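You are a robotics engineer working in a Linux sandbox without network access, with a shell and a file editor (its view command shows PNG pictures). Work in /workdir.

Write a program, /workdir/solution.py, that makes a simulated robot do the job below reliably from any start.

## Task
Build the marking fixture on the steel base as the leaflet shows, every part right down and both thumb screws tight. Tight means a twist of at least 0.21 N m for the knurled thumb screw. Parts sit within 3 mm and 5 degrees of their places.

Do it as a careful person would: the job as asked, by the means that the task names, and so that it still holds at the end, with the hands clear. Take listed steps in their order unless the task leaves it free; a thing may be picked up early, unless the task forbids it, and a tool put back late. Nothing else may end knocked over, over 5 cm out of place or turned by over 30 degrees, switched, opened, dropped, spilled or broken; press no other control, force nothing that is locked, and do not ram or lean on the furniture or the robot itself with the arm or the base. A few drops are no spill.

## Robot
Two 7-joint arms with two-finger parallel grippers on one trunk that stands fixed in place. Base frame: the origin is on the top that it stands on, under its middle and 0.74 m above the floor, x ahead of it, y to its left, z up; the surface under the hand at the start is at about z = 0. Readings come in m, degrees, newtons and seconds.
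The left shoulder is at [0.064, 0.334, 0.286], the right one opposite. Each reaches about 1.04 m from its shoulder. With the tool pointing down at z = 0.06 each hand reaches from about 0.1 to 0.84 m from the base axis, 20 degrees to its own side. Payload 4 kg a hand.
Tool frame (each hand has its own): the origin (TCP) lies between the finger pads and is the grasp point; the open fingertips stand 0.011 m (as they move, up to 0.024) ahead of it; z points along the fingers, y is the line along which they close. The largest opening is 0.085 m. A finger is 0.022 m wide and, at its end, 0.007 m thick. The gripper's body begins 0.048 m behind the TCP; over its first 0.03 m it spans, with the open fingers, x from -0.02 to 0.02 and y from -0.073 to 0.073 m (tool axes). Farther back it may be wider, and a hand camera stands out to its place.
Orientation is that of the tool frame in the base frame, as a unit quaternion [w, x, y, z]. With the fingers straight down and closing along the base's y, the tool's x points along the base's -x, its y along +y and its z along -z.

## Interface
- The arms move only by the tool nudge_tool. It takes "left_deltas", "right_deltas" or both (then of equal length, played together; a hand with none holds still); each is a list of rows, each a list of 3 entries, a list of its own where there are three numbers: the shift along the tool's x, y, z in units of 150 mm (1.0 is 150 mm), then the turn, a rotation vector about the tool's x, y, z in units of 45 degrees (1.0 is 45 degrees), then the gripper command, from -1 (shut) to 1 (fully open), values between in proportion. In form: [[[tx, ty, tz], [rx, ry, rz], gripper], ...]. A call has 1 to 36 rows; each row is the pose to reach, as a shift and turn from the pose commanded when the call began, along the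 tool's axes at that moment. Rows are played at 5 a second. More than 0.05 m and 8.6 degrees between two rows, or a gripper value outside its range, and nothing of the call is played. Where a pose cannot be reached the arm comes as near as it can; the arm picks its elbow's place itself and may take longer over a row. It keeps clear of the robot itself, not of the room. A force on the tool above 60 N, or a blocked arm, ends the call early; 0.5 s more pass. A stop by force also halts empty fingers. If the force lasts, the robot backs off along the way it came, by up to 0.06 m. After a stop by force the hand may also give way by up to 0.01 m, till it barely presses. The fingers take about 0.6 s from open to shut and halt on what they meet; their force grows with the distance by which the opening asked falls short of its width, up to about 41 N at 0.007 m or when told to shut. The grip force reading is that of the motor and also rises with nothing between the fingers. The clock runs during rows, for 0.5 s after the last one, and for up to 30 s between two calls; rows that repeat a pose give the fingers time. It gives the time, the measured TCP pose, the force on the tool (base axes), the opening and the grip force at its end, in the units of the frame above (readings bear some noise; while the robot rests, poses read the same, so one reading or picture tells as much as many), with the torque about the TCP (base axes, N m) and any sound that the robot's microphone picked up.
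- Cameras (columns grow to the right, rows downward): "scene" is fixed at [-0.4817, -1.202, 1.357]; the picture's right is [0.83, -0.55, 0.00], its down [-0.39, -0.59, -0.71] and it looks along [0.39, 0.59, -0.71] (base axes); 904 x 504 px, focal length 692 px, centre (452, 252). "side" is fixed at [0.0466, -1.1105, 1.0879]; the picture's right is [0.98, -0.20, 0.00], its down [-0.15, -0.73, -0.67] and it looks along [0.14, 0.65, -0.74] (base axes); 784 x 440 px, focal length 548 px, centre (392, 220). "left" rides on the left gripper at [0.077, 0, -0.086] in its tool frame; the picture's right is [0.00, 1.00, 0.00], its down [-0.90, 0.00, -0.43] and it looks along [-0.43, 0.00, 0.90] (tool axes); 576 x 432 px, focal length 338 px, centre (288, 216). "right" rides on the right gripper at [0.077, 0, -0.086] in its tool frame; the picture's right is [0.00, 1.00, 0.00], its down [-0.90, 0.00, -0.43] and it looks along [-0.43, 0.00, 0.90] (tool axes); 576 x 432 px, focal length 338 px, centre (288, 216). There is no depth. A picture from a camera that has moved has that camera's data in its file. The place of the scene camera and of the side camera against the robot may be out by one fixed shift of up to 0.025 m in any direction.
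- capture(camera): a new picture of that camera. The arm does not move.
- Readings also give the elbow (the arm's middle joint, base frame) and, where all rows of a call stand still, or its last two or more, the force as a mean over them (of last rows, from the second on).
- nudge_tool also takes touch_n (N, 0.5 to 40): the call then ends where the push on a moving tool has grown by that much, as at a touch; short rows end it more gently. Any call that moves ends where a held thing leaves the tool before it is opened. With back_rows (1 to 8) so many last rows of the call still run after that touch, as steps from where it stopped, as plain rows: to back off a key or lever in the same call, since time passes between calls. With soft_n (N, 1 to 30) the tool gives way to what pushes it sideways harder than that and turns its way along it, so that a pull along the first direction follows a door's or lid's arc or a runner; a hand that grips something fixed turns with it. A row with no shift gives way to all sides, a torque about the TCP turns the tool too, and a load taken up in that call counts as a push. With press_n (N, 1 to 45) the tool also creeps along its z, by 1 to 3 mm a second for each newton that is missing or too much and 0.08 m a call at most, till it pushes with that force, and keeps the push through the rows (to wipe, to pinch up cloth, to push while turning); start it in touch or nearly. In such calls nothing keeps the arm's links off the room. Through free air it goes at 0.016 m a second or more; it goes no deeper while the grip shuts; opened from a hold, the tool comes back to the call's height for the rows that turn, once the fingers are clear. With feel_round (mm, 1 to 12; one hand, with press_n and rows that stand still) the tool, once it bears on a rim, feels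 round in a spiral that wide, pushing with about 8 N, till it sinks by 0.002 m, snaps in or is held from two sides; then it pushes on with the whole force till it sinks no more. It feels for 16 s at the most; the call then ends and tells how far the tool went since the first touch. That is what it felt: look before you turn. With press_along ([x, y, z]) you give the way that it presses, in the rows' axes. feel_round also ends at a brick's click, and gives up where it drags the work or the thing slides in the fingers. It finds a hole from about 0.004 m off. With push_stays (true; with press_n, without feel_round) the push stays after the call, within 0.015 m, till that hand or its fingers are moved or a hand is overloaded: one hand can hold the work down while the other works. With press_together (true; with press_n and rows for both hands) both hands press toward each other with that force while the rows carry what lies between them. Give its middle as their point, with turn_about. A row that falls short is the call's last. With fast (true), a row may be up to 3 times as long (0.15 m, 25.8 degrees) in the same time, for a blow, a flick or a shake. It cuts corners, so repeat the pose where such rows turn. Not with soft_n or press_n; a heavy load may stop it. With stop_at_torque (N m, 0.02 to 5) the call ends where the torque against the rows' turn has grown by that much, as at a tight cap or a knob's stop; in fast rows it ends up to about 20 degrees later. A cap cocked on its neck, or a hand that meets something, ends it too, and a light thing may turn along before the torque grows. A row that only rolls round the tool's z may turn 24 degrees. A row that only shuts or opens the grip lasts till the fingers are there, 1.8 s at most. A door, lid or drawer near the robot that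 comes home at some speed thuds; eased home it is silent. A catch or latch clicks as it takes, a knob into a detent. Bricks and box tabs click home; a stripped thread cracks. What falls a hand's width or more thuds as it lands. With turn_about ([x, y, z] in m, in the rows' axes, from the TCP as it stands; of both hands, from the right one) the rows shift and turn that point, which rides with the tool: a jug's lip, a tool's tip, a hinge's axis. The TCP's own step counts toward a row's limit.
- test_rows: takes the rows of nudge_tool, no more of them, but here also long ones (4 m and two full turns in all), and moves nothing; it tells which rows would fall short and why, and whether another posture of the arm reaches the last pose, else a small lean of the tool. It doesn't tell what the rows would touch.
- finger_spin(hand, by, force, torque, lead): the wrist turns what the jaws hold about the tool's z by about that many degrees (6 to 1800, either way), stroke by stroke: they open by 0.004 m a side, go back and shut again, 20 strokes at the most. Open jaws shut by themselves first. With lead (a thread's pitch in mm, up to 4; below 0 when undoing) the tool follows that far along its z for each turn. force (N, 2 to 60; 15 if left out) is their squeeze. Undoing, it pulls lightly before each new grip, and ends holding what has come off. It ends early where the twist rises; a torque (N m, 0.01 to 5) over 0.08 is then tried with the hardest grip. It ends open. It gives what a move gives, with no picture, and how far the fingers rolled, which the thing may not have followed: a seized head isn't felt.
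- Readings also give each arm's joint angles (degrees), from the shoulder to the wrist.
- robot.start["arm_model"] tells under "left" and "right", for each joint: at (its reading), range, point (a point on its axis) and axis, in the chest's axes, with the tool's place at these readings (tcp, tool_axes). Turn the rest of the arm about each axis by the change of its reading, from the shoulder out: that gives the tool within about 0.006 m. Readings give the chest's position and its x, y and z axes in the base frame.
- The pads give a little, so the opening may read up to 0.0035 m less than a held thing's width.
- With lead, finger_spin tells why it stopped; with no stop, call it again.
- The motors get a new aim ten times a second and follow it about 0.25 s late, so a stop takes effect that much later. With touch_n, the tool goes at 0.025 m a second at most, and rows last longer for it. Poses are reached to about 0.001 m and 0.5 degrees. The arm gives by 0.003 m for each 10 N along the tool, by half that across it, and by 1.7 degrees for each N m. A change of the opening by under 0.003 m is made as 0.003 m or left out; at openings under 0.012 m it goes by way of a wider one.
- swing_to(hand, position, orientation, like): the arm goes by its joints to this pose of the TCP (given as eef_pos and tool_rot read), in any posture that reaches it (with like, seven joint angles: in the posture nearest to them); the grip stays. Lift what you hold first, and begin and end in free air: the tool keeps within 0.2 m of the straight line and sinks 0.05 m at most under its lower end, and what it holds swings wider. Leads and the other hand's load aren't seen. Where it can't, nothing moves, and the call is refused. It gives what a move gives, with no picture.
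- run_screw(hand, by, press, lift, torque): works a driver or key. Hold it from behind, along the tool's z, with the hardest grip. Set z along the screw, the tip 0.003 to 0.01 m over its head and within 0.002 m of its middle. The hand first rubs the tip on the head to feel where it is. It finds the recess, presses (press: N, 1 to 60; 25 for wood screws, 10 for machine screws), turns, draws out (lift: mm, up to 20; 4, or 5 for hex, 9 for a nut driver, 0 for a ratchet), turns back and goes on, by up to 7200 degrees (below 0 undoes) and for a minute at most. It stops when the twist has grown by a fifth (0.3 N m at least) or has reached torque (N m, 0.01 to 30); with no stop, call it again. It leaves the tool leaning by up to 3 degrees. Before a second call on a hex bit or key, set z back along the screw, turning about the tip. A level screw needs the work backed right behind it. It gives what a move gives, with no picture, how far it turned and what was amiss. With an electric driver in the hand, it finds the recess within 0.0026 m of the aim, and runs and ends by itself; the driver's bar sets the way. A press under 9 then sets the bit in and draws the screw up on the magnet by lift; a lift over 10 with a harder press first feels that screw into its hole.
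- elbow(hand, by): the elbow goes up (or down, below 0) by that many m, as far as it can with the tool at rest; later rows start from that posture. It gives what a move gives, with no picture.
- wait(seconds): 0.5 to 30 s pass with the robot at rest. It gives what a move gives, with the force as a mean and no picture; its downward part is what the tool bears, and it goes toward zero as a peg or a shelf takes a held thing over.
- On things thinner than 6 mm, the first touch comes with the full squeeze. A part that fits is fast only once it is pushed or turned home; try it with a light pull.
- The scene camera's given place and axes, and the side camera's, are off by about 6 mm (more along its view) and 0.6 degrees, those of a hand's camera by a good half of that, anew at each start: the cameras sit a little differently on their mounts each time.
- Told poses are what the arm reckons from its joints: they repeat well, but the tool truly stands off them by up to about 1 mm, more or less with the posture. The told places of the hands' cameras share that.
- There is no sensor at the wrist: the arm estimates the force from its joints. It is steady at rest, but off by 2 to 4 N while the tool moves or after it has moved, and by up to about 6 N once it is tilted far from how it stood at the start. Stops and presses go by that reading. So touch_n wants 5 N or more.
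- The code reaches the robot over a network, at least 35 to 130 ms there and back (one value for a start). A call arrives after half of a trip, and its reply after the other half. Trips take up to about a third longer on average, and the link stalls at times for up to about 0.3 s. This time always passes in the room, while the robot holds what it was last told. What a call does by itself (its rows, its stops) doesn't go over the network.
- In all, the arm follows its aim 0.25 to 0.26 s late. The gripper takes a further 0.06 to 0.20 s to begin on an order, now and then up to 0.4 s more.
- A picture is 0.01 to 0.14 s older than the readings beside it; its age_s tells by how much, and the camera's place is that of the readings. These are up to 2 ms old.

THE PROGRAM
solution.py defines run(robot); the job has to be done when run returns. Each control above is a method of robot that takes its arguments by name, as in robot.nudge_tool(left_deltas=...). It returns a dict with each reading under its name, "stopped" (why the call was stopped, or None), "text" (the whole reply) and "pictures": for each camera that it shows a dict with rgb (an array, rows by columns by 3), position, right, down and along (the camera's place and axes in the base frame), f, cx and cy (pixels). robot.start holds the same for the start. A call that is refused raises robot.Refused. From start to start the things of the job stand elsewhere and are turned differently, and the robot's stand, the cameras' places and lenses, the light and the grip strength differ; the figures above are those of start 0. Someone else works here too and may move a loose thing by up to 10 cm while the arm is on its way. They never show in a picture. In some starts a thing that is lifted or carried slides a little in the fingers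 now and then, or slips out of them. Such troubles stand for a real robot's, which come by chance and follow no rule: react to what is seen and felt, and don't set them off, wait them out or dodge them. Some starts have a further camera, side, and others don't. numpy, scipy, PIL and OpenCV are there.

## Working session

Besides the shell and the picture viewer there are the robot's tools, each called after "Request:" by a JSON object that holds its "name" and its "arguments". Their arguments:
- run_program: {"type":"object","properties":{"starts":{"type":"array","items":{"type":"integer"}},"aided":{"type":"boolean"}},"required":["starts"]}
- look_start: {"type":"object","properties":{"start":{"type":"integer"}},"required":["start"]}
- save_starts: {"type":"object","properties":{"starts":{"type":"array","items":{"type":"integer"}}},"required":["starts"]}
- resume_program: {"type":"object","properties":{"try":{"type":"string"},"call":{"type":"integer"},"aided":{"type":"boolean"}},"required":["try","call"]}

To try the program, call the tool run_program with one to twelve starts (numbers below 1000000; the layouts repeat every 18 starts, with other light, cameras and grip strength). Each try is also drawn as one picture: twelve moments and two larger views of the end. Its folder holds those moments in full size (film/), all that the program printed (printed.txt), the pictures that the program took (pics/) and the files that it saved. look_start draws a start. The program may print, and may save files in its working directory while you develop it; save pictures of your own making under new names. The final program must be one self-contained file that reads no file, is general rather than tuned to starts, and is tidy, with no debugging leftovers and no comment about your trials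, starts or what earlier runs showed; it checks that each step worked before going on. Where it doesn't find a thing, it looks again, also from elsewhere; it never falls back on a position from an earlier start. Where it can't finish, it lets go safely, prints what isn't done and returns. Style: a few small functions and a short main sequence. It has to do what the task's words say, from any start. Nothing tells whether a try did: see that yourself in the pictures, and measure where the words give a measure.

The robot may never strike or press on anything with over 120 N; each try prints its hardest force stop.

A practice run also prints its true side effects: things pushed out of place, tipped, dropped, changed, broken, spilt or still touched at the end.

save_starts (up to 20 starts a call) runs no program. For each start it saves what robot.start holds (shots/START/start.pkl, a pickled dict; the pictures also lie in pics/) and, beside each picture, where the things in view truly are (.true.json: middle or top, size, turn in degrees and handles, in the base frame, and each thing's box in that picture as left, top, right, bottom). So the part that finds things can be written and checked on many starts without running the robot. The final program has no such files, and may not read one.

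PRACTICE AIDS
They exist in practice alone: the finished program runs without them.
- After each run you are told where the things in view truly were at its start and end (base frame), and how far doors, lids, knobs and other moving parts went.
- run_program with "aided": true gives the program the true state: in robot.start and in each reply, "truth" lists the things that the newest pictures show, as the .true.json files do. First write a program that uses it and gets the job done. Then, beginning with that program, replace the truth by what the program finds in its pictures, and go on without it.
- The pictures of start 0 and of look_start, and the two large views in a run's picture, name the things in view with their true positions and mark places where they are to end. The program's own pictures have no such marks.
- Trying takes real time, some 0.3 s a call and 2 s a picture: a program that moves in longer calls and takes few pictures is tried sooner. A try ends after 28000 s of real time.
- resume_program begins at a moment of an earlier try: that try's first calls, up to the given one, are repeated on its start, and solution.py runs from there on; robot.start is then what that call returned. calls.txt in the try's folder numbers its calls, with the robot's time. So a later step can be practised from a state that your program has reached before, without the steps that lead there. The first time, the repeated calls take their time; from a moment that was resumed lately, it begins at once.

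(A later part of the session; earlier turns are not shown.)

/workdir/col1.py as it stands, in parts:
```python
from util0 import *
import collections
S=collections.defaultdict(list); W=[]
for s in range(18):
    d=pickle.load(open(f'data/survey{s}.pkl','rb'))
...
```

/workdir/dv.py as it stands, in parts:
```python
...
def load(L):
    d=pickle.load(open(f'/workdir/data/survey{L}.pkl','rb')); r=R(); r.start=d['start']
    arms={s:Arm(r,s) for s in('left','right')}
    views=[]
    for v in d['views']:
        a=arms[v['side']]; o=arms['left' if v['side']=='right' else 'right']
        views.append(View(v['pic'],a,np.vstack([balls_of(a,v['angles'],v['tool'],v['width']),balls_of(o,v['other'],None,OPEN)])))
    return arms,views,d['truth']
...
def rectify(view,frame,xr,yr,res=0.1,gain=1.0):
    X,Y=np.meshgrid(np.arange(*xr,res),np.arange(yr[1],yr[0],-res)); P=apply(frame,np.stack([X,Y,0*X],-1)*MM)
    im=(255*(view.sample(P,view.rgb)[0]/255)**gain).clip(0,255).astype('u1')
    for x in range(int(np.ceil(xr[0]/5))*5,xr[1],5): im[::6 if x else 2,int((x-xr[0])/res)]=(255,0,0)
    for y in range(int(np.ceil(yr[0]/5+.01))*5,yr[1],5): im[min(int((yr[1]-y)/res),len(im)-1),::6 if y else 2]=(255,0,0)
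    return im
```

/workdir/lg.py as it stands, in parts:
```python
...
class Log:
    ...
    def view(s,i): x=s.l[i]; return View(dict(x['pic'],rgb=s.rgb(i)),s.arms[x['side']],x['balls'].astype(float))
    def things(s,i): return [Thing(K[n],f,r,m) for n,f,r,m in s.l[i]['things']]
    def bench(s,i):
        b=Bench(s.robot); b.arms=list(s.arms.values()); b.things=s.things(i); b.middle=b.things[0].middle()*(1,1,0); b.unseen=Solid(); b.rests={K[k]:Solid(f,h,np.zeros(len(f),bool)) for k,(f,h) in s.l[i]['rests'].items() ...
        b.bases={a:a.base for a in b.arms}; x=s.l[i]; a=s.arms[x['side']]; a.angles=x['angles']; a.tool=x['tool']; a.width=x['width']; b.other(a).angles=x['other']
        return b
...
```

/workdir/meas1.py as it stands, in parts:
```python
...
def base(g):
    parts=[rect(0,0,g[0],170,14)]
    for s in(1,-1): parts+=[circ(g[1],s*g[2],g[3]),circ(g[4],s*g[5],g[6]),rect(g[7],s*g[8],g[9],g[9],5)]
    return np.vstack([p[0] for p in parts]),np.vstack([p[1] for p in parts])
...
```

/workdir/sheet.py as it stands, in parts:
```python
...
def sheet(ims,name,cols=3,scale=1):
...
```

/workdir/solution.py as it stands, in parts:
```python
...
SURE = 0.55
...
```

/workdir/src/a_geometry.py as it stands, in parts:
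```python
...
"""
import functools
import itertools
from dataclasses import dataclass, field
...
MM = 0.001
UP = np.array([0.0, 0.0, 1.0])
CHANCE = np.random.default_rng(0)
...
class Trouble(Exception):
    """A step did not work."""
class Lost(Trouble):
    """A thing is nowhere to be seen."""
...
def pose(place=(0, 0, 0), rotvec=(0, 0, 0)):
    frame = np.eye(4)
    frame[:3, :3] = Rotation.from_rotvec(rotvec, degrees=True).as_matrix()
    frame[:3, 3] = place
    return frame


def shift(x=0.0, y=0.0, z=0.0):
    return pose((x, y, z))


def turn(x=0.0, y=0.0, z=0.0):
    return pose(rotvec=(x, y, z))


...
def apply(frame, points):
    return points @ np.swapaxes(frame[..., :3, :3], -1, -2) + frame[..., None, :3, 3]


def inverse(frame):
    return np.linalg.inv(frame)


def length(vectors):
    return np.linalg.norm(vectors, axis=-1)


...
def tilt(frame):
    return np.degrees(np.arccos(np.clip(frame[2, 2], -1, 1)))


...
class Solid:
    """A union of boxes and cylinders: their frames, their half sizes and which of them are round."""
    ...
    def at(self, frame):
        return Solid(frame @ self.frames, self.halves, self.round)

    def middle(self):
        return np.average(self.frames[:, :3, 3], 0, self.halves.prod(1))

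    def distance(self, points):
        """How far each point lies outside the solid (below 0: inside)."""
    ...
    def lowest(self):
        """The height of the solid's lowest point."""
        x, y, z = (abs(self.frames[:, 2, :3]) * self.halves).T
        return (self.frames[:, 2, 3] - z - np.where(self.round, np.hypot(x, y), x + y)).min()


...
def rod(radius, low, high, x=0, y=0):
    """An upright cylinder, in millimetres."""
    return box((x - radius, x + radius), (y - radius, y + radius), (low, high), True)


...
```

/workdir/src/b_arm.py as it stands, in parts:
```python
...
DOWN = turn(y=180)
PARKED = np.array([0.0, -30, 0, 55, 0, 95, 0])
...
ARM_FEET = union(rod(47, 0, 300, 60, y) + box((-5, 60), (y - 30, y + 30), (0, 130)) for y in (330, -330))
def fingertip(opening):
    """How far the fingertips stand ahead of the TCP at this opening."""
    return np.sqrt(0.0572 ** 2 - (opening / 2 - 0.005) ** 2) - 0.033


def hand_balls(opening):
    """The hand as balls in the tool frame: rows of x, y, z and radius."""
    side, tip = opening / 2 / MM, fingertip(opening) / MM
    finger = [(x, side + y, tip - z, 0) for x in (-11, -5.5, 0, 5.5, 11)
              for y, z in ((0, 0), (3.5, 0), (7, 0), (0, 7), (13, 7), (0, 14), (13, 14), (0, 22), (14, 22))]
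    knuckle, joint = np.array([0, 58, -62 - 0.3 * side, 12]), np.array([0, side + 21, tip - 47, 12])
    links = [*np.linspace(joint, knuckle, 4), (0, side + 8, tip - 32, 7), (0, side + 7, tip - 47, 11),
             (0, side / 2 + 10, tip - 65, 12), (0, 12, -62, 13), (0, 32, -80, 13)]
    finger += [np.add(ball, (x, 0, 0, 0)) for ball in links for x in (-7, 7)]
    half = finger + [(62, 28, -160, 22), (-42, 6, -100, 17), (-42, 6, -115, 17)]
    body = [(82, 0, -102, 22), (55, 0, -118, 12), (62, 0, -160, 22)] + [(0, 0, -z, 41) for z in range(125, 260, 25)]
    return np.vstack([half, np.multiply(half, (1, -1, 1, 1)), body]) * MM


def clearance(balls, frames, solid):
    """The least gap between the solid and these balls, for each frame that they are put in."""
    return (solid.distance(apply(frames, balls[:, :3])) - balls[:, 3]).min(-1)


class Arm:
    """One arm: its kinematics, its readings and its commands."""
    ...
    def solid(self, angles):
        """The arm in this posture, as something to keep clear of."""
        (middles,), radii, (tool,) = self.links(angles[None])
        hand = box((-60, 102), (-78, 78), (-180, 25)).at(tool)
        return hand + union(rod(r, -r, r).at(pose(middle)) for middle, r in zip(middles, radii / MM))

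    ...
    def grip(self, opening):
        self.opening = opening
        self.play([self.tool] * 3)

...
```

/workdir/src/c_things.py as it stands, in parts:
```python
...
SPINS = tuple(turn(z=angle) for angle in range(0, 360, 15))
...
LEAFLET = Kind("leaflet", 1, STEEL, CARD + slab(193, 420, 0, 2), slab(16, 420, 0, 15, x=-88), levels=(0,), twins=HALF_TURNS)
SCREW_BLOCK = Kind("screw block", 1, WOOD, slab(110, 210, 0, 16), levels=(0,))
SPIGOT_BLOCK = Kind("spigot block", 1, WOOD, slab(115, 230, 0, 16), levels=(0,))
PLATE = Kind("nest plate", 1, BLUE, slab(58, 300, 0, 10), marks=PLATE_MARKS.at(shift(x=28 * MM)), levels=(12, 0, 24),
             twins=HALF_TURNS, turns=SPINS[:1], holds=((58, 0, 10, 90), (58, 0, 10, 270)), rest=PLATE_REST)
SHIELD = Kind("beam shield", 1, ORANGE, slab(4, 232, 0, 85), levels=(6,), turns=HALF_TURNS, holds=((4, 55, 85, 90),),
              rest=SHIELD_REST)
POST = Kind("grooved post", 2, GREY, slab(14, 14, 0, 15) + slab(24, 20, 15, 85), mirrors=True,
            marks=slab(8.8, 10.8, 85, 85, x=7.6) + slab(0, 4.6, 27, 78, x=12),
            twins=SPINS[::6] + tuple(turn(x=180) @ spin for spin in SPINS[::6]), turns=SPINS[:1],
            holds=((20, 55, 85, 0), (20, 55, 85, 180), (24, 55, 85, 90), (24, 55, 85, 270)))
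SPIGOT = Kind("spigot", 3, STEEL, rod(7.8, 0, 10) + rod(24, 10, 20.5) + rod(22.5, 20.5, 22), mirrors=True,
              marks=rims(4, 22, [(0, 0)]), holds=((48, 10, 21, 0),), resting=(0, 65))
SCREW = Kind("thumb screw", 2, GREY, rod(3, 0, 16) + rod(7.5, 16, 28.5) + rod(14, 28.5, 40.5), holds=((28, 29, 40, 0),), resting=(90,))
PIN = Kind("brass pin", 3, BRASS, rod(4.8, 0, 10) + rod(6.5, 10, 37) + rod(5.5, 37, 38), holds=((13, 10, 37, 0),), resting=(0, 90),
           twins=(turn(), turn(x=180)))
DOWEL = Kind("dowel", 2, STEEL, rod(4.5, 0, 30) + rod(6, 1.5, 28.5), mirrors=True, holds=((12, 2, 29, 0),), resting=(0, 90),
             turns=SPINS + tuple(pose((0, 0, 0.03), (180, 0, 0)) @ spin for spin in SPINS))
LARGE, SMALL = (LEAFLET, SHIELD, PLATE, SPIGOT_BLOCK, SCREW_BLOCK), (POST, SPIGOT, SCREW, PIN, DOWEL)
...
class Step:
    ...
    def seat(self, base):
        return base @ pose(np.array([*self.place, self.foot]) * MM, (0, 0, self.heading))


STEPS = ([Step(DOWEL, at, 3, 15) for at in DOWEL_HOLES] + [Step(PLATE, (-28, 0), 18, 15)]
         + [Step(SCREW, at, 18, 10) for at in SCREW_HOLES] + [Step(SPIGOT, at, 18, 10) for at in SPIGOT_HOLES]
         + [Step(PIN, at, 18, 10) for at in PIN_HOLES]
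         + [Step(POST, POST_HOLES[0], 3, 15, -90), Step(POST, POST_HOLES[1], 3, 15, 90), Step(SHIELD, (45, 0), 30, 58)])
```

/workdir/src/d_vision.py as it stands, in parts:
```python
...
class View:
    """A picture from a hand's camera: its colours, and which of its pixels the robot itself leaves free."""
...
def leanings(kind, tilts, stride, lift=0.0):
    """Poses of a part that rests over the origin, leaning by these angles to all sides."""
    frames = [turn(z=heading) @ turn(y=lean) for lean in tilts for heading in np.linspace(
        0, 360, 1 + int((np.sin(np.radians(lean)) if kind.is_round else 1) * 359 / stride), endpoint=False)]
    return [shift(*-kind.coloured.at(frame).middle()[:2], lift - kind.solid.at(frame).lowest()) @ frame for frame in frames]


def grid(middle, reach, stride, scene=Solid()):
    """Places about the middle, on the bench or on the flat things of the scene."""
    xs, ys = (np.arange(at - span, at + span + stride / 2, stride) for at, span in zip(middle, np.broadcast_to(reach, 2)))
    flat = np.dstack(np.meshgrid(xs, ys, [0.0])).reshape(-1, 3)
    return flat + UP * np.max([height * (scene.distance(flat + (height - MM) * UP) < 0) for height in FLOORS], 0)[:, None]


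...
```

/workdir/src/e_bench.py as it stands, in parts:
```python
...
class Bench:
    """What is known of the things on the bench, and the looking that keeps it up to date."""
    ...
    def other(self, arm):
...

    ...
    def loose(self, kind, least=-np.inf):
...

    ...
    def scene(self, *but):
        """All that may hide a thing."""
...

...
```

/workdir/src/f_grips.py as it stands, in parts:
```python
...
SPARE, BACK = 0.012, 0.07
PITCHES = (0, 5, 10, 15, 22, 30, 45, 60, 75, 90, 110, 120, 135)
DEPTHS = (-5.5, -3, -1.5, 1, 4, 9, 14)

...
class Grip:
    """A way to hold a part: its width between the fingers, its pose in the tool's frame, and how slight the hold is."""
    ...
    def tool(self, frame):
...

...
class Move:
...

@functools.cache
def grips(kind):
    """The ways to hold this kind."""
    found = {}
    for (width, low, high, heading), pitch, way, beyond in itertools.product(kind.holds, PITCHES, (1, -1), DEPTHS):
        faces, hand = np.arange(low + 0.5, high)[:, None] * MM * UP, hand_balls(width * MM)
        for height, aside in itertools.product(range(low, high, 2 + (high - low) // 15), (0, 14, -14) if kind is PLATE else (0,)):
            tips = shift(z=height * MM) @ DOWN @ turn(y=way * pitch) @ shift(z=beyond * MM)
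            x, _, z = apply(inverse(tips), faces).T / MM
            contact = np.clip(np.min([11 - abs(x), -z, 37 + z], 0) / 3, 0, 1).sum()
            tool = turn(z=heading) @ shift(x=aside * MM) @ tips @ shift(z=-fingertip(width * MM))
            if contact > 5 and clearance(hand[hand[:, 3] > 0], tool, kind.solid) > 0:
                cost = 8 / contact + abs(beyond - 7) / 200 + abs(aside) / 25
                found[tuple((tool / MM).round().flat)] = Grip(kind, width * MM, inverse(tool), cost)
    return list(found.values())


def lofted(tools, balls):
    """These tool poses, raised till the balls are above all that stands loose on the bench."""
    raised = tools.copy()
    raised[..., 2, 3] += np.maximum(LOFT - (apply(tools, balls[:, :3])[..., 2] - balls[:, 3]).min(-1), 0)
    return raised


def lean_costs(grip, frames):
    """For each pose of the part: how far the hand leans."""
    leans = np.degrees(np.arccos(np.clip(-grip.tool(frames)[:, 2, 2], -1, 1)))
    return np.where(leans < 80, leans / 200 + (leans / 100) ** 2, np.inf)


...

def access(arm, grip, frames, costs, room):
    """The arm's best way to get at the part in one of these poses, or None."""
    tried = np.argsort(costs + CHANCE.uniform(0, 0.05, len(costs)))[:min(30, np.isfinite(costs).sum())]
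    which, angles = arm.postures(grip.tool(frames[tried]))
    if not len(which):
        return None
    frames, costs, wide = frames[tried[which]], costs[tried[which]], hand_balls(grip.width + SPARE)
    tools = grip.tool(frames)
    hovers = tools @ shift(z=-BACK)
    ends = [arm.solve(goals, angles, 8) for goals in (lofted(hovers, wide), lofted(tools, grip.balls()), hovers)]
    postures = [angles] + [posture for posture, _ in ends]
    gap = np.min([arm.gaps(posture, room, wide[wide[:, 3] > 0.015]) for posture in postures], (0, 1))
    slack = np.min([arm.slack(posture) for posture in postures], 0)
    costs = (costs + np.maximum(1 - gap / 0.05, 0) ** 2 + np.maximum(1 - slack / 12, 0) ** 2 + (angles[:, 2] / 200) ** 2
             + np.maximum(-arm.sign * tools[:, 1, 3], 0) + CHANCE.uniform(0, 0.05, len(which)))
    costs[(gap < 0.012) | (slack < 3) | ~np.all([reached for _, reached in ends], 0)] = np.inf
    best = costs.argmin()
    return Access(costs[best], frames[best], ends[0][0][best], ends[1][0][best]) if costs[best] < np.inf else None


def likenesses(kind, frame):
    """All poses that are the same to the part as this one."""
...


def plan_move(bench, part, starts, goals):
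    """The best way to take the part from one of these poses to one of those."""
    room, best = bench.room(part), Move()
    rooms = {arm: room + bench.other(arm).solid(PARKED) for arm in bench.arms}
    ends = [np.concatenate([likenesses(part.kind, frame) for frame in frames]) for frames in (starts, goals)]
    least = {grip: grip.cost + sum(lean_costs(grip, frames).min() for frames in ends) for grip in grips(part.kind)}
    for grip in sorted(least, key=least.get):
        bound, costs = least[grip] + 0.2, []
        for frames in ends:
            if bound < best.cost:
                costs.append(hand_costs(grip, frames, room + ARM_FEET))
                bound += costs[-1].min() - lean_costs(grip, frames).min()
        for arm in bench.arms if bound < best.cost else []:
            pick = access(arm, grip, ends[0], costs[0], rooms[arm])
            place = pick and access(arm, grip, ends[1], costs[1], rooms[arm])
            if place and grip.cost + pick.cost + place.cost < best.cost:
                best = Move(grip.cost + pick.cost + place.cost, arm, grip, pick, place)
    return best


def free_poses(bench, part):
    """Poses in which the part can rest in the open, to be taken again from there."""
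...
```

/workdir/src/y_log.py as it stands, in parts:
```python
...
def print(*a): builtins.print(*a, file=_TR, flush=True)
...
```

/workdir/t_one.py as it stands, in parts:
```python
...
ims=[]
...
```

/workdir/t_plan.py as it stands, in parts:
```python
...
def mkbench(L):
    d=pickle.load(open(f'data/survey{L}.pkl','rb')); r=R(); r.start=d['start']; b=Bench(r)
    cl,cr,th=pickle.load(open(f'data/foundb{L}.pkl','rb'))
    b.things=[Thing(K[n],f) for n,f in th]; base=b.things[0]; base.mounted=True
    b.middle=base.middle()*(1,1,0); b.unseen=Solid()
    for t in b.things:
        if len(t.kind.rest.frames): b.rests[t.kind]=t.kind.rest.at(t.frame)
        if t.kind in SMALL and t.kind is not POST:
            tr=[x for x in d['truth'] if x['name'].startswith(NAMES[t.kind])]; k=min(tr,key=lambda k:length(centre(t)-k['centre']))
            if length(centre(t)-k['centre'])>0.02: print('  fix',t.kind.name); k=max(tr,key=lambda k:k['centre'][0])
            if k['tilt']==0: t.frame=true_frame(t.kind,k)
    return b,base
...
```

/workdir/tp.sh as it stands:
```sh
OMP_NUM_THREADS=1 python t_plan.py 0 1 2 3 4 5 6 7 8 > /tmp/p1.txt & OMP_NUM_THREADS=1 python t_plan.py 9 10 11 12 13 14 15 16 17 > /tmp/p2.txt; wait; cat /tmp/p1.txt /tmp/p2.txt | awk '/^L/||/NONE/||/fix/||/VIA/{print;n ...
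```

View /workdir/v/t.png

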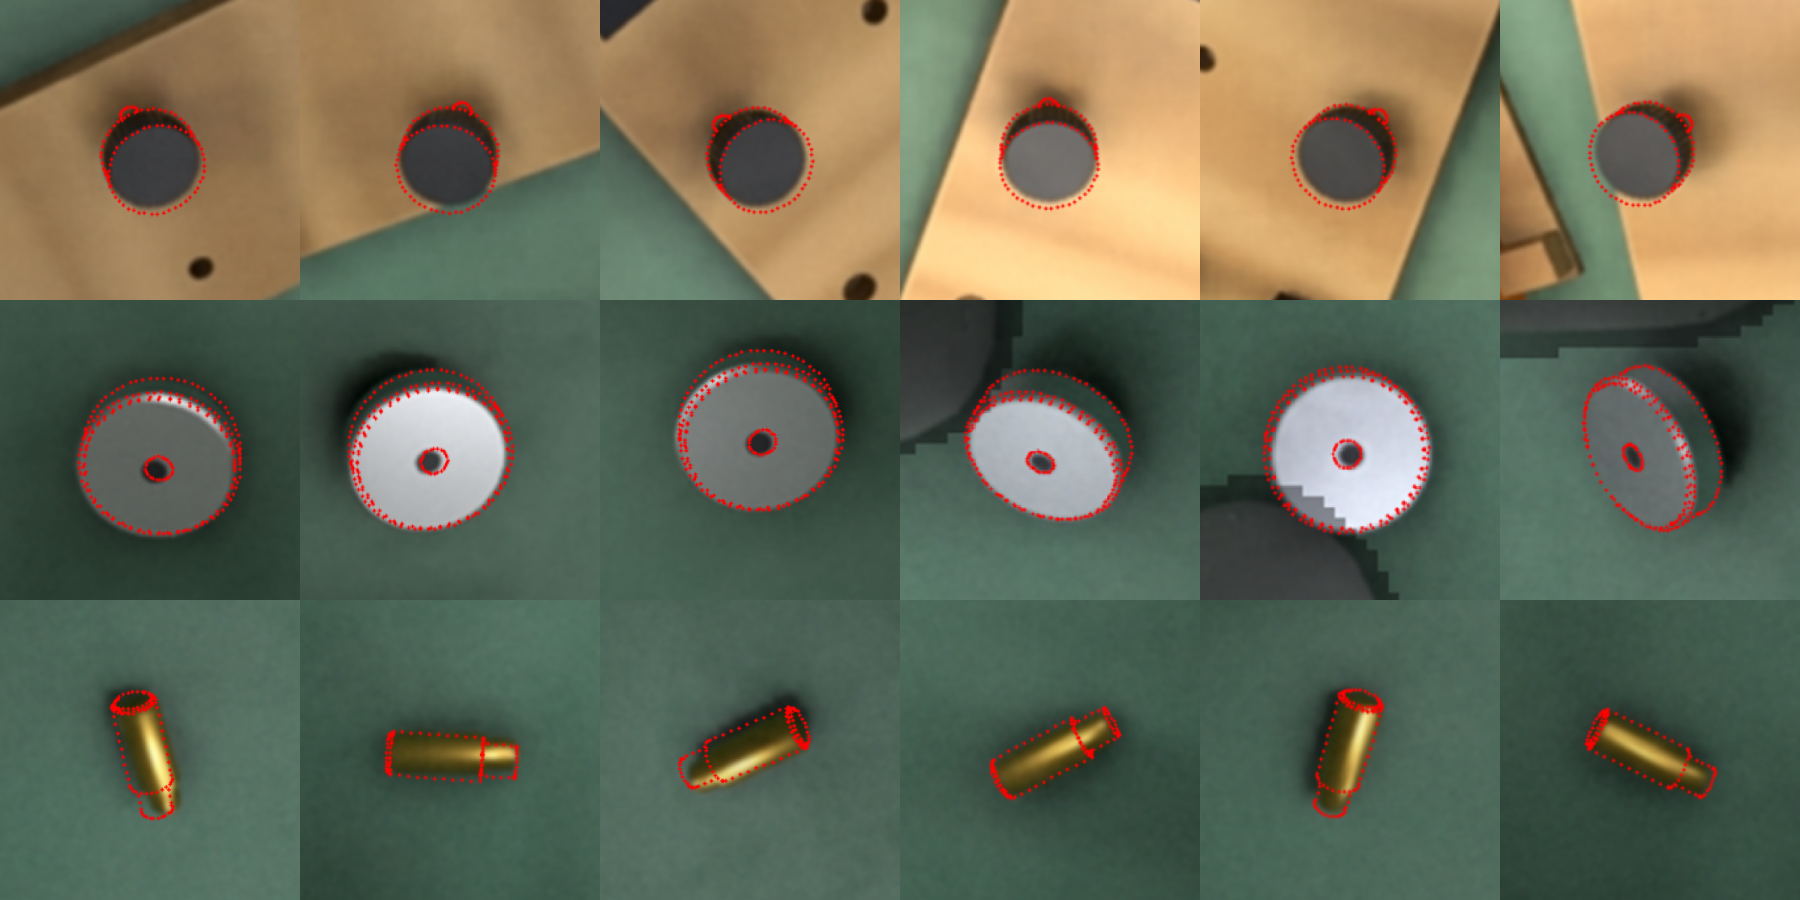

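```bash
cd /workdir && cat > /tmp/m.py <<'E'
import sys; sys.path.insert(0,'/workdir')
from lg import *
ims=[]
L=Log('018_start4')
for i in (47,48,49,50):
    print(L.l[i]['tag']); ims.append(rectify(L.view(i),pose((0.3818,-0.368,0.0443)),(-20,20),(-20,20),0.1,0.6))
f=[t for t in L.things(43) if t.kind is SCREW]; f=min(f,key=lambda t:length(t.middle()-[0.402,-0.522,0.014])).frame
ax=f[:3,2]; fr=pose(f[:3,3]*(1,1,0)+(0,0,0.014),(0,0,np.degrees(np.arctan2(ax[1],ax[0]))))
for i in (40,41,42,43): ims.append(rectify(L.view(i),fr,(5,45),(-20,20),0.1,0.6))
sheet(ims,'t',4)
E
python /tmp/m.py
```

```text
['look', 'close_up', 'locate']
['look', 'close_up', 'locate']
['look', 'close_up', 'locate']
['reach_for', 'transfer', 'mount']
```

View /workdir/v/t.png

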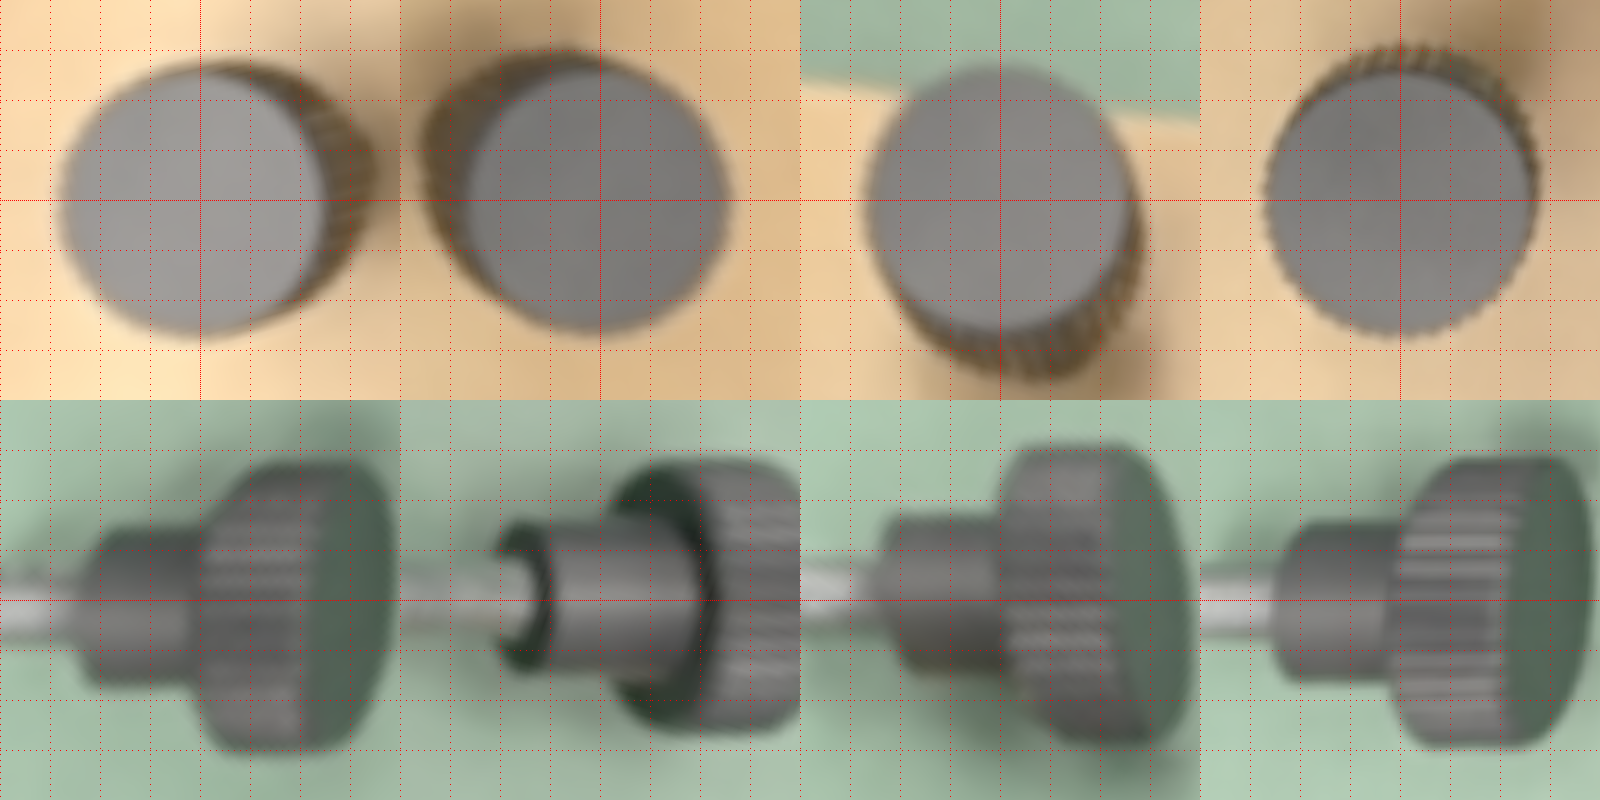

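```bash
cd /workdir && python - <<'E'
s=open('src/c_things.py').read()
s=s.replace("rod(3, 0, 16) + rod(7.5, 16, 28.5) + rod(14, 28.5, 40.5), holds=((28, 29, 40, 0),)","rod(3, 0, 16) + rod(7.7, 16, 29.5) + rod(13.6, 29.5, 40.3), holds=((28, 29, 40, 0),)")
open('src/c_things.py','w').write(s)
E
export OMP_NUM_THREADS=1; python t_one.py 018_start3:59,60,61 018_start4:47,48,49 018_start4:40,41,42 018_start0:40,41,42 018_start5:40,41,42 018_start6:40,41,42 | grep -v aimed
cat > src/y_log.py <<'E'


# ---- dev logging
import pickle, time, inspect, builtins, traceback
np.set_printoptions(precision=3, suppress=True, linewidth=200)
_TR = open('trace.txt', 'w')
def print(*a): builtins.print(*a, file=_TR, flush=True)
_FAILS, _NOTES = [], []
_LOG, _T0, _STATE = [], time.process_time(), {'t': 0}
_NAME = {PLATE: 'blue nest', SHIELD: 'orange', DOWEL: 'dowel', SCREW: 'knurled', SPIGOT: 'round sp', PIN: 'brass', POST: 'grooved', SCREW_BLOCK: 'screw block', SPIGOT_BLOCK: 'spigot block', LEAFLET: 'fixture'}
def _centre(t):
    s = t.kind.solid; lo = (s.frames[:, 2, 3] - s.halves[:, 2]).min(); hi = (s.frames[:, 2, 3] + s.halves[:, 2]).max()
    return (t.frame @ [0, 0, (lo + hi) / 2, 1])[:3]
def _things(b): return [(t.kind.name, t.frame, t.rating, t.mounted) for t in b.things]
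_read = Arm.read
def read(self, reply):
    _STATE['t'] = reply.get('time_s', 0); _STATE['ff'] = reply.get(self.side + '_finger_force')
    if reply.get('stopped') and 'sank' not in reply['stopped']: print('   STOP', inspect.stack()[3].function, reply['stopped'][:130])
    snd = [l for l in reply.get('text', '').split('\n') if 'sound' in l or 'heard' in l or 'thud' in l]
    if snd: print('   SOUND', snd)
    return _read(self, reply)
Arm.read = read
def view(self, arm):
    arm.read(self.robot.wait(seconds=0.5)); r = self.robot.capture(camera=arm.side); pic = r["pictures"][arm.side]
    balls = np.vstack([each.balls() for each in self.arms])
    if r.get('truth'): _STATE['truth'] = r['truth']
    if len(_LOG) >= 120 and len(_LOG) < 330: cv2.imwrite(f'view{len(_LOG)}.png', pic['rgb'][..., ::-1])
    _LOG.append(dict(tag=[f.function for f in inspect.stack()[1:5]], side=arm.side, tool=arm.tool, angles=arm.angles, width=arm.width, t=_STATE['t'], other=self.other(arm).angles,
        pic={k: v for k, v in pic.items() if k != 'rgb'}, balls=balls.astype('f4'), truth=r.get('truth'), things=_things(self), mount=arm.mount_error, base=self.bases.get(arm), rests={k.name: (v.frames, v.halves) for k, v in self.rests.items()}, extra=dict(_STATE.get('extra', {}))))
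    if len(_LOG) == 1: _LOG[0]['start'] = {k: v for k, v in self.robot.start.items() if k not in ('pictures', 'text', 'truth')}
    if _STATE['t'] > _LIMIT: raise Lost('dev time limit')
    return View(pic, arm, balls)
Bench.view = view
def _dump(): pickle.dump(_LOG, open('log.pkl', 'wb'))
def _err(t):
    tr = [x for x in _STATE.get('truth', []) if 'centre' in x and x['name'].startswith(_NAME[t.kind])]
    if not tr: return ''
    x = min(tr, key=lambda x: length(_centre(t) - x['centre']))
    return f"err {((_centre(t) - x['centre']) / MM).round(1)} true t{x.get('tilt')} y{x.get('yaw')}"
def _desc(t): return f"{t.kind.name.split()[-1]} {(_centre(t) / MM).round().astype(int)} t{tilt(t.frame):.0f} h{np.degrees(np.arctan2(t.frame[1, 0], t.frame[0, 0])):.0f} r{t.rating:.2f}"
def _stamp(): return f"[t{_STATE['t']:.0f} v{len(_LOG)} cpu{time.process_time() - _T0:.0f}]"
_update = Bench.update
def update(self, views):
    before = {t: t.rating for t in self.things}; _update(self, views)
    new = [_desc(t) for t in self.things if t not in before]; doubt = [_desc(t) for t in before if t.rating < SURE and t.rating != before[t]]
    print(' update', _stamp(), len(views), 'new', new, *(['doubt', doubt] if doubt else []))
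Bench.update = update
_examine = Bench.examine
def examine(self, thing):
    if thing.rating < SURE: print(' lead', _desc(thing))
    return _examine(self, thing)
Bench.examine = examine
_cal = Bench.calibrate
def calibrate(self, arm, base):
    r = _cal(self, arm, base); print(' cal', _stamp(), arm.side, r, (base.frame[:3, 3] / MM).round(1), (arm.mount_error * 1000).round(1)); return r
Bench.calibrate = calibrate
_choose = choose_move
def choose_move(bench, part, seat):
    print(' part', _desc(part), _err(part)); m, d = _choose(bench, part, seat); g = m.grip; _STATE['extra'] = dict(kind=part.kind.name, held=g.held, width=g.width, pick=m.pick.frame, place=m.place.frame)
    if not d: _NOTES.append('aside ' + part.kind.name.split()[-1])
    print(' move', _stamp(), 'direct' if d else 'ASIDE', f"C{m.cost:.2f} {m.arm.side} g{g.cost:.2f} c{m.pick.cost:.2f}/{m.place.cost:.2f} lean{180 - tilt(g.tool(m.pick.frame)):.0f}/{180 - tilt(g.tool(m.place.frame)):.0f}"); return m, d
_go_over, _RNG = go_over, np.random.default_rng()
def go_over(bench, arm, posture, load=None):
    drop = load and _RNG.random() < _DROP.get(load.kind.name.split()[-1], 0) and _NOTES.count('DROP') < _DROPS
    early = drop and _RNG.random() < 0.6
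    if early: _let_fall(arm)
    _go_over(bench, arm, posture, load)
    if drop and not early: _let_fall(arm)
def _let_fall(arm):
    print('  DEV DROP at', arm.tool[:3, 3].round(3)); _NOTES.append('DROP'); arm.grip(arm.width + 0.012); arm.grip(0)
_mount = mount
def mount(bench, step):
    print('STEP', step.kind.name, step.place, _stamp())
    try: p = _mount(bench, step); print(' done', _err(p)); return p
    except Trouble as e:
        print('FAILED', e); _FAILS.append(step.kind.name); raise
    finally: _dump()
_run = run
def run(robot):
    try: _run(robot)
    except Exception: print(traceback.format_exc()); _FAILS.append('CRASH')
    finally: _dump(); print('END', _stamp()); builtins.print('END', _stamp(), _FAILS, _NOTES)
_LIMIT, _DROP, _DROPS = 4500, {}, 0
E
cat > src/z_drop.py <<'E'
_DROP, _DROPS = dict(dowel=.2, screw=.2, spigot=.15, pin=.15, post=.25, shield=.0, plate=.1), 2
E
python - <<'E'
s=open('/workdir/lg.py').read()
print(s.count("view{i%len(s.l)}"))
E
cat t_plan.py | head -3; time sh tp.sh
```

```text
    thumb screw [ 0.3112 -0.3679  0.0255] 0 0.85 (0.92, 0.78, 0.0)
    thumb screw [ 0.3814 -0.3682  0.025 ] 0 0.87 (0.95, 0.8, 0.0)
    thumb screw [ 0.4016 -0.5218  0.0136] 90 0.73 (0.71, 0.74, 0.0)
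    thumb screw [ 0.2226 -0.6465  0.0136] 90 0.74 (0.7, 0.78, 0.0)
    thumb screw [ 0.3362 -0.5024  0.0136] 90 0.74 (0.64, 0.83, 0.0)
    thumb screw [ 0.5551 -0.4773  0.0136] 90 0.68 (0.74, 0.61, 0.0)
1
from dv import *
from t_find import NAMES,centre
K={k.name:k for k in (BASE,)+LARGE+SMALL}
L9
L10
 spigot  [0.37 0.4 ] t29 C1.22 l g0.74 c0.32/0.16 lean10/22 tip8 j3 -5/-6 VIA [0.6  0.42] C1.15 l g1.08 c0.01/0.06 lean0/0 tip12 j3 0/-3 9sTraceback (most recent call last):
  File "/workdir/t_plan.py", line 23, in <module>
    part=b.loose(step.kind)[0]; t0=time.time(); seat=step.seat(base.frame)
         ~~~~~~~~~~~~~~~~~~^^^
IndexError: list index out of range
Traceback (most recent call last):
  File "/workdir/t_plan.py", line 23, in <module>
    part=b.loose(step.kind)[0]; t0=time.time(); seat=step.seat(base.frame)
         ~~~~~~~~~~~~~~~~~~^^^
IndexError: list index out of range

real	2m40.302s
user	3m25.589s
sys	0m1.791s
```

```bash
cd /workdir && sed -i "s/foundb{L}/found{L}/" t_plan.py && cat > t_odd.py <<'E'
from t_plan import *
def desc(p):
    c,arm,g,pick,place=p.cost,p.arm,p.grip,p.pick,p.place; t1,t2=pick.frame@inverse(g.held),place.frame@inverse(g.held)
    return f"C{c:.2f} {arm.side[0]} g{g.cost:.2f} c{pick.cost:.2f}/{place.cost:.2f} lean{180-tilt(t1):.0f}/{180-tilt(t2):.0f}"
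cases={0:(DOWEL,[90]),1:(DOWEL,[90]),3:(SCREW,[180,90]),4:(SCREW,[180]),5:(SPIGOT,[180,30,90]),7:(SPIGOT,[180,30]),8:(PIN,[90,180]),9:(PIN,[90]),10:(PIN,[90,180]),11:(POST,[90,-90,0,180]),12:(POST,[90,-90])}
for L in map(int,sys.argv[1:]):
  b,base=mkbench(L); print('L',L)
  for i,step in enumerate(STEPS):
    part=b.loose(step.kind)[0]; seat=step.seat(base.frame)
    for lean in cases.get(i,(0,[]))[1]:
        spot=free_poses(b,part)[0][:3,3]*(1,1,0); rot=turn(z=CHANCE.uniform(0,360))@(turn(y=lean) if lean>=0 else turn(x=90))
        part.frame=pose(spot)@shift(z=-step.kind.solid.at(rot).lowest())@rot; s=f' {i} {step.kind.name[-6:]} t{lean}'; t0=time.time()
        try:
          for k in range(4):
            p,ok=choose_move(b,part,seat); s+=' | '+desc(p)
            if ok: break
            part.frame=p.place.frame; s+=f" VIA t{tilt(part.frame):.0f}"
        except Trouble: s+=' NONE'
        print(s,f'{time.time()-t0:.0f}s',flush=True)
    part.frame=seat@shift(z=-0.006*(step.kind is SCREW)); part.mounted=True
E
export OMP_NUM_THREADS=1; time (timeout 550 python t_odd.py 5 > /tmp/a.txt 2>&1 & timeout 550 python t_odd.py 0 > /tmp/b.txt 2>&1; wait); cat /tmp/a.txt /tmp/b.txt
```

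```text
L 5
 0 dowel t90 | C0.44 r g0.44 c0.01/0.00 lean0/0 VIA t90 | C0.46 r g0.44 c0.02/0.00 lean0/0 VIA t90 | C0.44 r g0.44 c0.00/0.00 lean0/0 VIA t90 | C0.45 r g0.44 c0.01/0.00 lean0/0 VIA t90 30s
 1 dowel t90 | C0.46 r g0.44 c0.02/0.00 lean0/0 VIA t90 | C0.45 r g0.44 c0.01/0.00 lean0/0 VIA t90 | C0.44 r g0.44 c0.01/0.00 lean0/0 VIA t90 | C0.45 r g0.44 c0.01/0.00 lean0/0 VIA t90 31s
 3  screw t180 NONE 1s
 3  screw t90 | C1.86 r g0.74 c0.52/0.59 lean45/45 1s
 4  screw t180 NONE 0s
 5 spigot t180 NONE 7s
 5 spigot t30 | C1.40 r g1.08 c0.25/0.07 lean30/0 2s
 5 spigot t90 | C1.87 r g0.80 c0.63/0.44 lean45/45 VIA t0 | C1.15 r g1.08 c0.00/0.07 lean0/0 14s
 7 spigot t180 NONE 5s
 7 spigot t30 | C0.97 l g0.74 c0.13/0.10 lean15/15 VIA t0 | C1.16 l g1.08 c0.00/0.08 lean0/0 13s
 8 ss pin t90 | C0.45 r g0.44 c0.01/0.00 lean0/0 VIA t90 | C0.45 r g0.44 c0.01/0.00 lean0/0 VIA t90 | C0.45 r g0.44 c0.01/0.01 lean0/0 VIA t90 | C0.47 r g0.44 c0.02/0.01 lean0/0 VIA t90 37s
 8 ss pin t180 NONE 10s
 9 ss pin t90 | C0.55 l g0.44 c0.11/0.01 lean0/0 VIA t90 | C0.49 l g0.44 c0.05/0.00 lean0/0 VIA t90 | C0.46 l g0.44 c0.02/0.01 lean0/0 VIA t90 | C0.47 l g0.44 c0.03/0.00 lean0/0 VIA t90 34s
 10 ss pin t90 | C0.61 l g0.44 c0.18/0.00 lean0/0 VIA t90 | C0.46 l g0.44 c0.02/0.01 lean0/0 VIA t90 | C0.46 l g0.44 c0.02/0.01 lean0/0 VIA t90 | C0.45 l g0.44 c0.01/0.00 lean0/0 VIA t90 34s
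 10 ss pin t180 NONE 10s
 11 d post t90 | C0.46 r g0.43 c0.02/0.01 lean0/0 VIA t90 | C2.29 r g0.47 c1.14/0.68 lean60/30 18s
 11 d post t-90 | C0.48 r g0.44 c0.03/0.02 lean0/0 VIA t90 | C2.12 r g0.63 c1.10/0.38 lean60/30 6s
 11 d post t0 | C0.41 r g0.28 c0.01/0.12 lean0/0 0s
 11 d post t180 NONE 0s
 12 d post t90 | C1.96 r g0.55 c0.26/1.14 lean30/60 1s
 12 d post t-90 | C0.48 r g0.44 c0.01/0.03 lean0/0 VIA t90 | C2.31 l g0.66 c1.10/0.55 lean45/45 12s
  fix thumb screw
L 0
 0 dowel t90 | C0.45 r g0.44 c0.02/0.00 lean0/0 VIA t90 | C0.45 r g0.44 c0.01/0.00 lean0/0 VIA t90 | C0.45 r g0.44 c0.02/0.00 lean0/0 VIA t90 | C0.45 r g0.44 c0.00/0.01 lean0/0 VIA t90 31s
 1 dowel t90 | C0.46 r g0.44 c0.02/0.00 lean0/0 VIA t90 | C0.45 r g0.44 c0.01/0.00 lean0/0 VIA t90 | C0.45 r g0.44 c0.01/0.00 lean0/0 VIA t90 | C0.44 r g0.44 c0.00/0.00 lean0/0 VIA t90 94s
 3  screw t180 NONE 0s
 3  screw t90 | C1.72 r g0.74 c0.26/0.72 lean30/60 0s
 4  screw t180 NONE 0s
 5 spigot t180 NONE 6s
 5 spigot t30 | C1.57 l g1.08 c0.39/0.10 lean30/0 3s
 5 spigot t90 | C2.33 l g0.74 c0.44/1.14 lean30/60 VIA t0 | C1.31 r g1.08 c0.00/0.23 lean0/0 14s
 7 spigot t180 NONE 6s
 7 spigot t30 | C0.97 l g0.74 c0.07/0.17 lean10/22 VIA t0 | C1.35 l g1.08 c0.01/0.26 lean0/0 14s
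 8 ss pin t90 | C0.45 r g0.44 c0.01/0.00 lean0/0 VIA t90 | C0.45 r g0.44 c0.01/0.00 lean0/0 VIA t90 | C0.47 r g0.44 c0.03/0.01 lean0/0 VIA t90 | C0.45 r g0.44 c0.01/0.00 lean0/0 VIA t90 37s
 8 ss pin t180 NONE 10s
 9 ss pin t90 | C0.46 r g0.44 c0.02/0.00 lean0/0 VIA t90 | C0.47 r g0.44 c0.02/0.01 lean0/0 VIA t90 | C0.47 r g0.44 c0.03/0.01 lean0/0 VIA t90 | C0.46 r g0.44 c0.03/0.00 lean0/0 VIA t90 58s
 10 ss pin t90 | C0.47 r g0.44 c0.03/0.00 lean0/0 VIA t90 | C0.46 r g0.44 c0.02/0.00 lean0/0 VIA t90 | C0.46 r g0.44 c0.02/0.01 lean0/0 VIA t90 | C0.47 r g0.44 c0.04/0.00 lean0/0 VIA t90 67s
 10 ss pin t180 NONE 18s
 11 d post t90 | C0.44 r g0.43 c0.01/0.01 lean0/0 VIA t90 | C1.56 r g0.66 c0.46/0.44 lean45/45 7s
 11 d post t-90 | C0.47 r g0.44 c0.01/0.02 lean0/0 VIA t90 | C1.61 r g0.66 c0.49/0.46 lean45/45 2s
 11 d post t0 | C0.38 r g0.28 c0.08/0.03 lean0/0 0s
 11 d post t180 NONE 0s
 12 d post t90 | C0.46 r g0.43 c0.00/0.02 lean0/0 VIA t90 | C2.83 r g0.67 c0.80/1.36 lean45/45 16s
 12 d post t-90 NONE 2s
real	6m24.497s
user	10m26.904s
sys	0m16.765s
```

```bash
cd /workdir && python - <<'E'
s=open('src/f_grips.py').read()
s=s.replace("PITCHES = (0, 5, 10, 15, 22, 30, 45, 60, 75, 90, 110, 120, 135)\nDEPTHS = (-5.5, -3, -1.5, 1, 4, 9, 14)",
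"PITCHES = (0, 5, 10, 15, 22, 30, 45, 60, 75, 90, 120, 135, 150, 180)\nDEPTHS = (-5, -3, -1.3, 1, 4, 9, 14)")
a=s.index("@functools.cache\ndef grips"); b=s.index("def lofted")
s=s[:a]+'''@functools.cache
def grips(kind):
    """The ways to hold this kind."""
    found = {}
    for (width, low, high, heading), pitch, way, beyond in itertools.product(kind.holds, PITCHES, (1, -1), DEPTHS):
        faces, hand = np.arange(low + 0.5, high)[:, None] * MM * UP, hand_balls(width * MM)
        heights = range(low - 8 * (pitch > 90), high + 6 * (pitch < 90), 2 + (high - low) // 15)
        for height, aside in itertools.product(heights, (0, 14, -14) if kind is PLATE else (0,)):
            tips = shift(z=height * MM) @ DOWN @ turn(y=way * pitch) @ shift(z=beyond * MM)
            x, _, z = apply(inverse(tips), faces).T / MM
            contact = np.clip(np.min([11 - abs(x), -z, 37 + z], 0) / 3, 0, 1).sum()
            tool = turn(z=heading) @ shift(x=aside * MM) @ tips @ shift(z=-fingertip(width * MM))
            if contact > 3.5 and clearance(hand[hand[:, 3] > 0], tool, kind.solid) > 0:
                cost = 8 / contact + abs(beyond - 7) / 200 + abs(aside) / 25
                found[tuple((tool / MM).round().flat)] = Grip(kind, width * MM, inverse(tool), cost)
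    return list(found.values())


'''+s[b:]
a=s.index("def lean_costs"); b=s.index("def access")
s=s[:a]+'''def hand_room(opening):
    """The hand's balls, grown the more the farther they lie from the fingers."""
    return hand_balls(opening) + 0.05 * np.maximum(-hand_balls(opening)[:, [2]], 0) * (0, 0, 0, 1)


def lean_costs(grip, frames):
    """For each pose of the part: how far the hand leans, if it stays above the bench."""
    heights, balls = grip.tool(frames)[:, 2], hand_room(grip.width)
    leans = np.degrees(np.arccos(np.clip(-heights[:, 2], -1, 1)))
    is_above = heights[:, 3] + (heights[:, :3] @ balls[:, :3].T - balls[:, 3]).min(1) > 1.2 * MM
    return np.where(is_above & (leans < 80), leans / 200 + (leans / 100) ** 2, np.inf)


def hand_costs(grip, frames, room):
    """For each pose of the part: how far the hand leans, and how near it comes to other things there and on its way."""
    tools, shut, wide = grip.tool(frames), hand_room(grip.width), hand_room(grip.width + SPARE)
    leans, gaps = lean_costs(grip, frames), np.zeros(len(tools))
    fits = np.nonzero(leans < np.inf)[0]
    for balls in (shut, wide):
        fits = fits[clearance(balls, tools[fits], room) > 1.2 * MM]
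    if len(fits):
        coming = [shift(z=up) @ tools[fits] @ shift(z=-back) for back, up in ((0.008, 0), (0.025, 0), (0.045, 0), (BACK, 0), (BACK, 0.03))]
        going = [shift(z=up) @ tools[fits] for up in (0.008, 0.03, 0.06, 0.1)]
        gaps[fits] = np.minimum(clearance(wide, np.array(coming), room).min(0), clearance(shut, np.array(going), room).min(0))
    return np.where(gaps > 2 * MM, leans + np.maximum(1 - gaps / 0.009, 0) ** 2, np.inf)


'''+s[b:]
a=s.index("def plan_move")
s=s[:a]+'''def plan_move(bench, part, starts, goals, limit=np.inf):
    """The best way to take the part from one of these poses to one of those, if there is one that costs less than the limit."""
    room, best, tries = bench.room(part), Move(limit), collections.Counter()
    rooms = {arm: room + bench.other(arm).solid(PARKED) for arm in bench.arms}
    ends = [np.concatenate([likenesses(part.kind, frame) for frame in frames]) for frames in (starts, goals)]
    nearby = [(room + ARM_FEET).near(frames[0, :3, 3], 0.35) for frames in ends]
    least = {grip: grip.cost + sum(lean_costs(grip, frames).min() for frames in ends) for grip in grips(part.kind)}
    for grip in sorted(least, key=least.get):
        bound, costs, slant = least[grip] + 0.2, [], tuple(grip.held[:3, :3].round(2).flat)
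        for frames, things in zip(ends, nearby):
            if bound < best.cost and tries[slant] < 4:
                costs.append(hand_costs(grip, frames, things))
                bound += costs[-1].min() - lean_costs(grip, frames).min()
        if bound < best.cost and costs:
            tries[slant] += 1
            for arm in bench.arms:
                pick = access(arm, grip, ends[0], costs[0], rooms[arm])
                place = pick and access(arm, grip, ends[1], costs[1], rooms[arm])
                if place and grip.cost + pick.cost + place.cost < best.cost:
                    best = Move(grip.cost + pick.cost + place.cost, arm, grip, pick, place)
    return best if best.arm else Move()


def free_poses(bench, part):
    """Sets of poses in which the part can rest in the open to be taken again, the most upright first."""
    places = grid(bench.middle[:2] + (0.15, 0), (0.2, 0.54), 0.02)
    space = (bench.scene(part) + bench.unseen).distance(places + 5 * MM * UP)
    reach = np.minimum(*(length(places - arm.pivots[0] * (1, 1, 0)) for arm in bench.arms))
    merits = np.minimum(space, 0.12) - 0.5 * np.maximum(abs(reach - 0.42) - 0.1, 0) - 0.05 * length(places - part.middle())
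    as_it_lies = shift(*-part.middle()[:2], -part.solid().lowest()) @ part.frame
    stances = [leanings(part.kind, [lean], 45) for lean in part.kind.resting] + [[spin @ as_it_lies for spin in SPINS[::3]]]
    return [pose(places[merits.argmax()]) @ np.array(poses) for poses in stances]


def choose_move(bench, part, seat):
    """The move that takes the part to its seat or, where that is awkward, to a handier pose first; and which it is.

    A chain of moves counts as much as its worst move, and a little more for each further one."""
    best = direct = plan_move(bench, part, [part.frame], [seat])
    if direct.cost > 2.4 and part.kind in SMALL:
        least, rest, goal = direct.cost + (direct.grip.cost if direct.arm else 0), 0, seat
        for poses in free_poses(bench, part):
            onward = plan_move(bench, part, poses, [goal], least - 1) if rest + 1 < least else Move()
            if onward.arm:
                rest, goal = max(rest, onward.cost) + 1, onward.pick.frame
                for goals, after in (([goal], rest), (poses, rest + 1)):
                    aside = plan_move(bench, part, [part.frame], goals, least - 1) if after < least else Move()
                    if aside.arm:
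                        best, least = aside, max(aside.cost + 1, after)
    if best.arm is None:
        raise Trouble(f"there is no room to take the {part.kind.name}")
    return best, best is direct
'''
open('src/f_grips.py','w').write(s)
s=open('src/a_geometry.py').read()
s=s.replace("import functools\n","import collections\nimport functools\n")
s=s.replace('''    def middle(self):
        return np.average''','''    def near(self, point, reach):
        """The pieces of the solid that may lie within reach of the point."""
        kept = length(self.frames[:, :3, 3] - point) - length(self.halves) < reach
        return Solid(self.frames[kept], self.halves[kept], self.round[kept])

    def middle(self):
        return np.average''')
open('src/a_geometry.py','w').write(s)
s=open('src/b_arm.py').read()
s=s.replace("def hand_balls(opening):","@functools.cache\ndef hand_balls(opening):")
open('src/b_arm.py','w').write(s)
s=open('src/c_things.py').read()
s=s.replace("resting=(0, 65))","resting=(0, 70))").replace("(24, 55, 85, 90), (24, 55, 85, 270)))","(24, 55, 85, 90), (24, 55, 85, 270)), resting=(0, 90))")
s=s.replace("holds=((12, 2, 29, 0),), resting=(0, 90),","holds=((12, 2, 29, 0),), resting=(0,),")
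open('src/c_things.py','w').write(s)
E
export OMP_NUM_THREADS=1; time (timeout 550 python t_odd.py 5 > /tmp/a.txt 2>&1 & timeout 550 python t_odd.py 0 > /tmp/b.txt 2>&1; wait); cat /tmp/a.txt /tmp/b.txt
```

```text
L 5
Traceback (most recent call last):
  File "/workdir/t_odd.py", line 11, in <module>
    spot=free_poses(b,part)[0][:3,3]*(1,1,0); rot=turn(z=CHANCE.uniform(0,360))@(turn(y=lean) if lean>=0 else turn(x=90))
         ~~~~~~~~~~~~~~~~~~~~~~~~~~~^~~~~~~~
ValueError: operands could not be broadcast together with shapes (1,4) (3,) 
  fix thumb screw
L 0
Traceback (most recent call last):
  File "/workdir/t_odd.py", line 11, in <module>
    spot=free_poses(b,part)[0][:3,3]*(1,1,0); rot=turn(z=CHANCE.uniform(0,360))@(turn(y=lean) if lean>=0 else turn(x=90))
         ~~~~~~~~~~~~~~~~~~~~~~~~~~~^~~~~~~~
ValueError: operands could not be broadcast together with shapes (1,4) (3,) 
real	0m0.548s
user	0m0.756s
sys	0m0.115s
```

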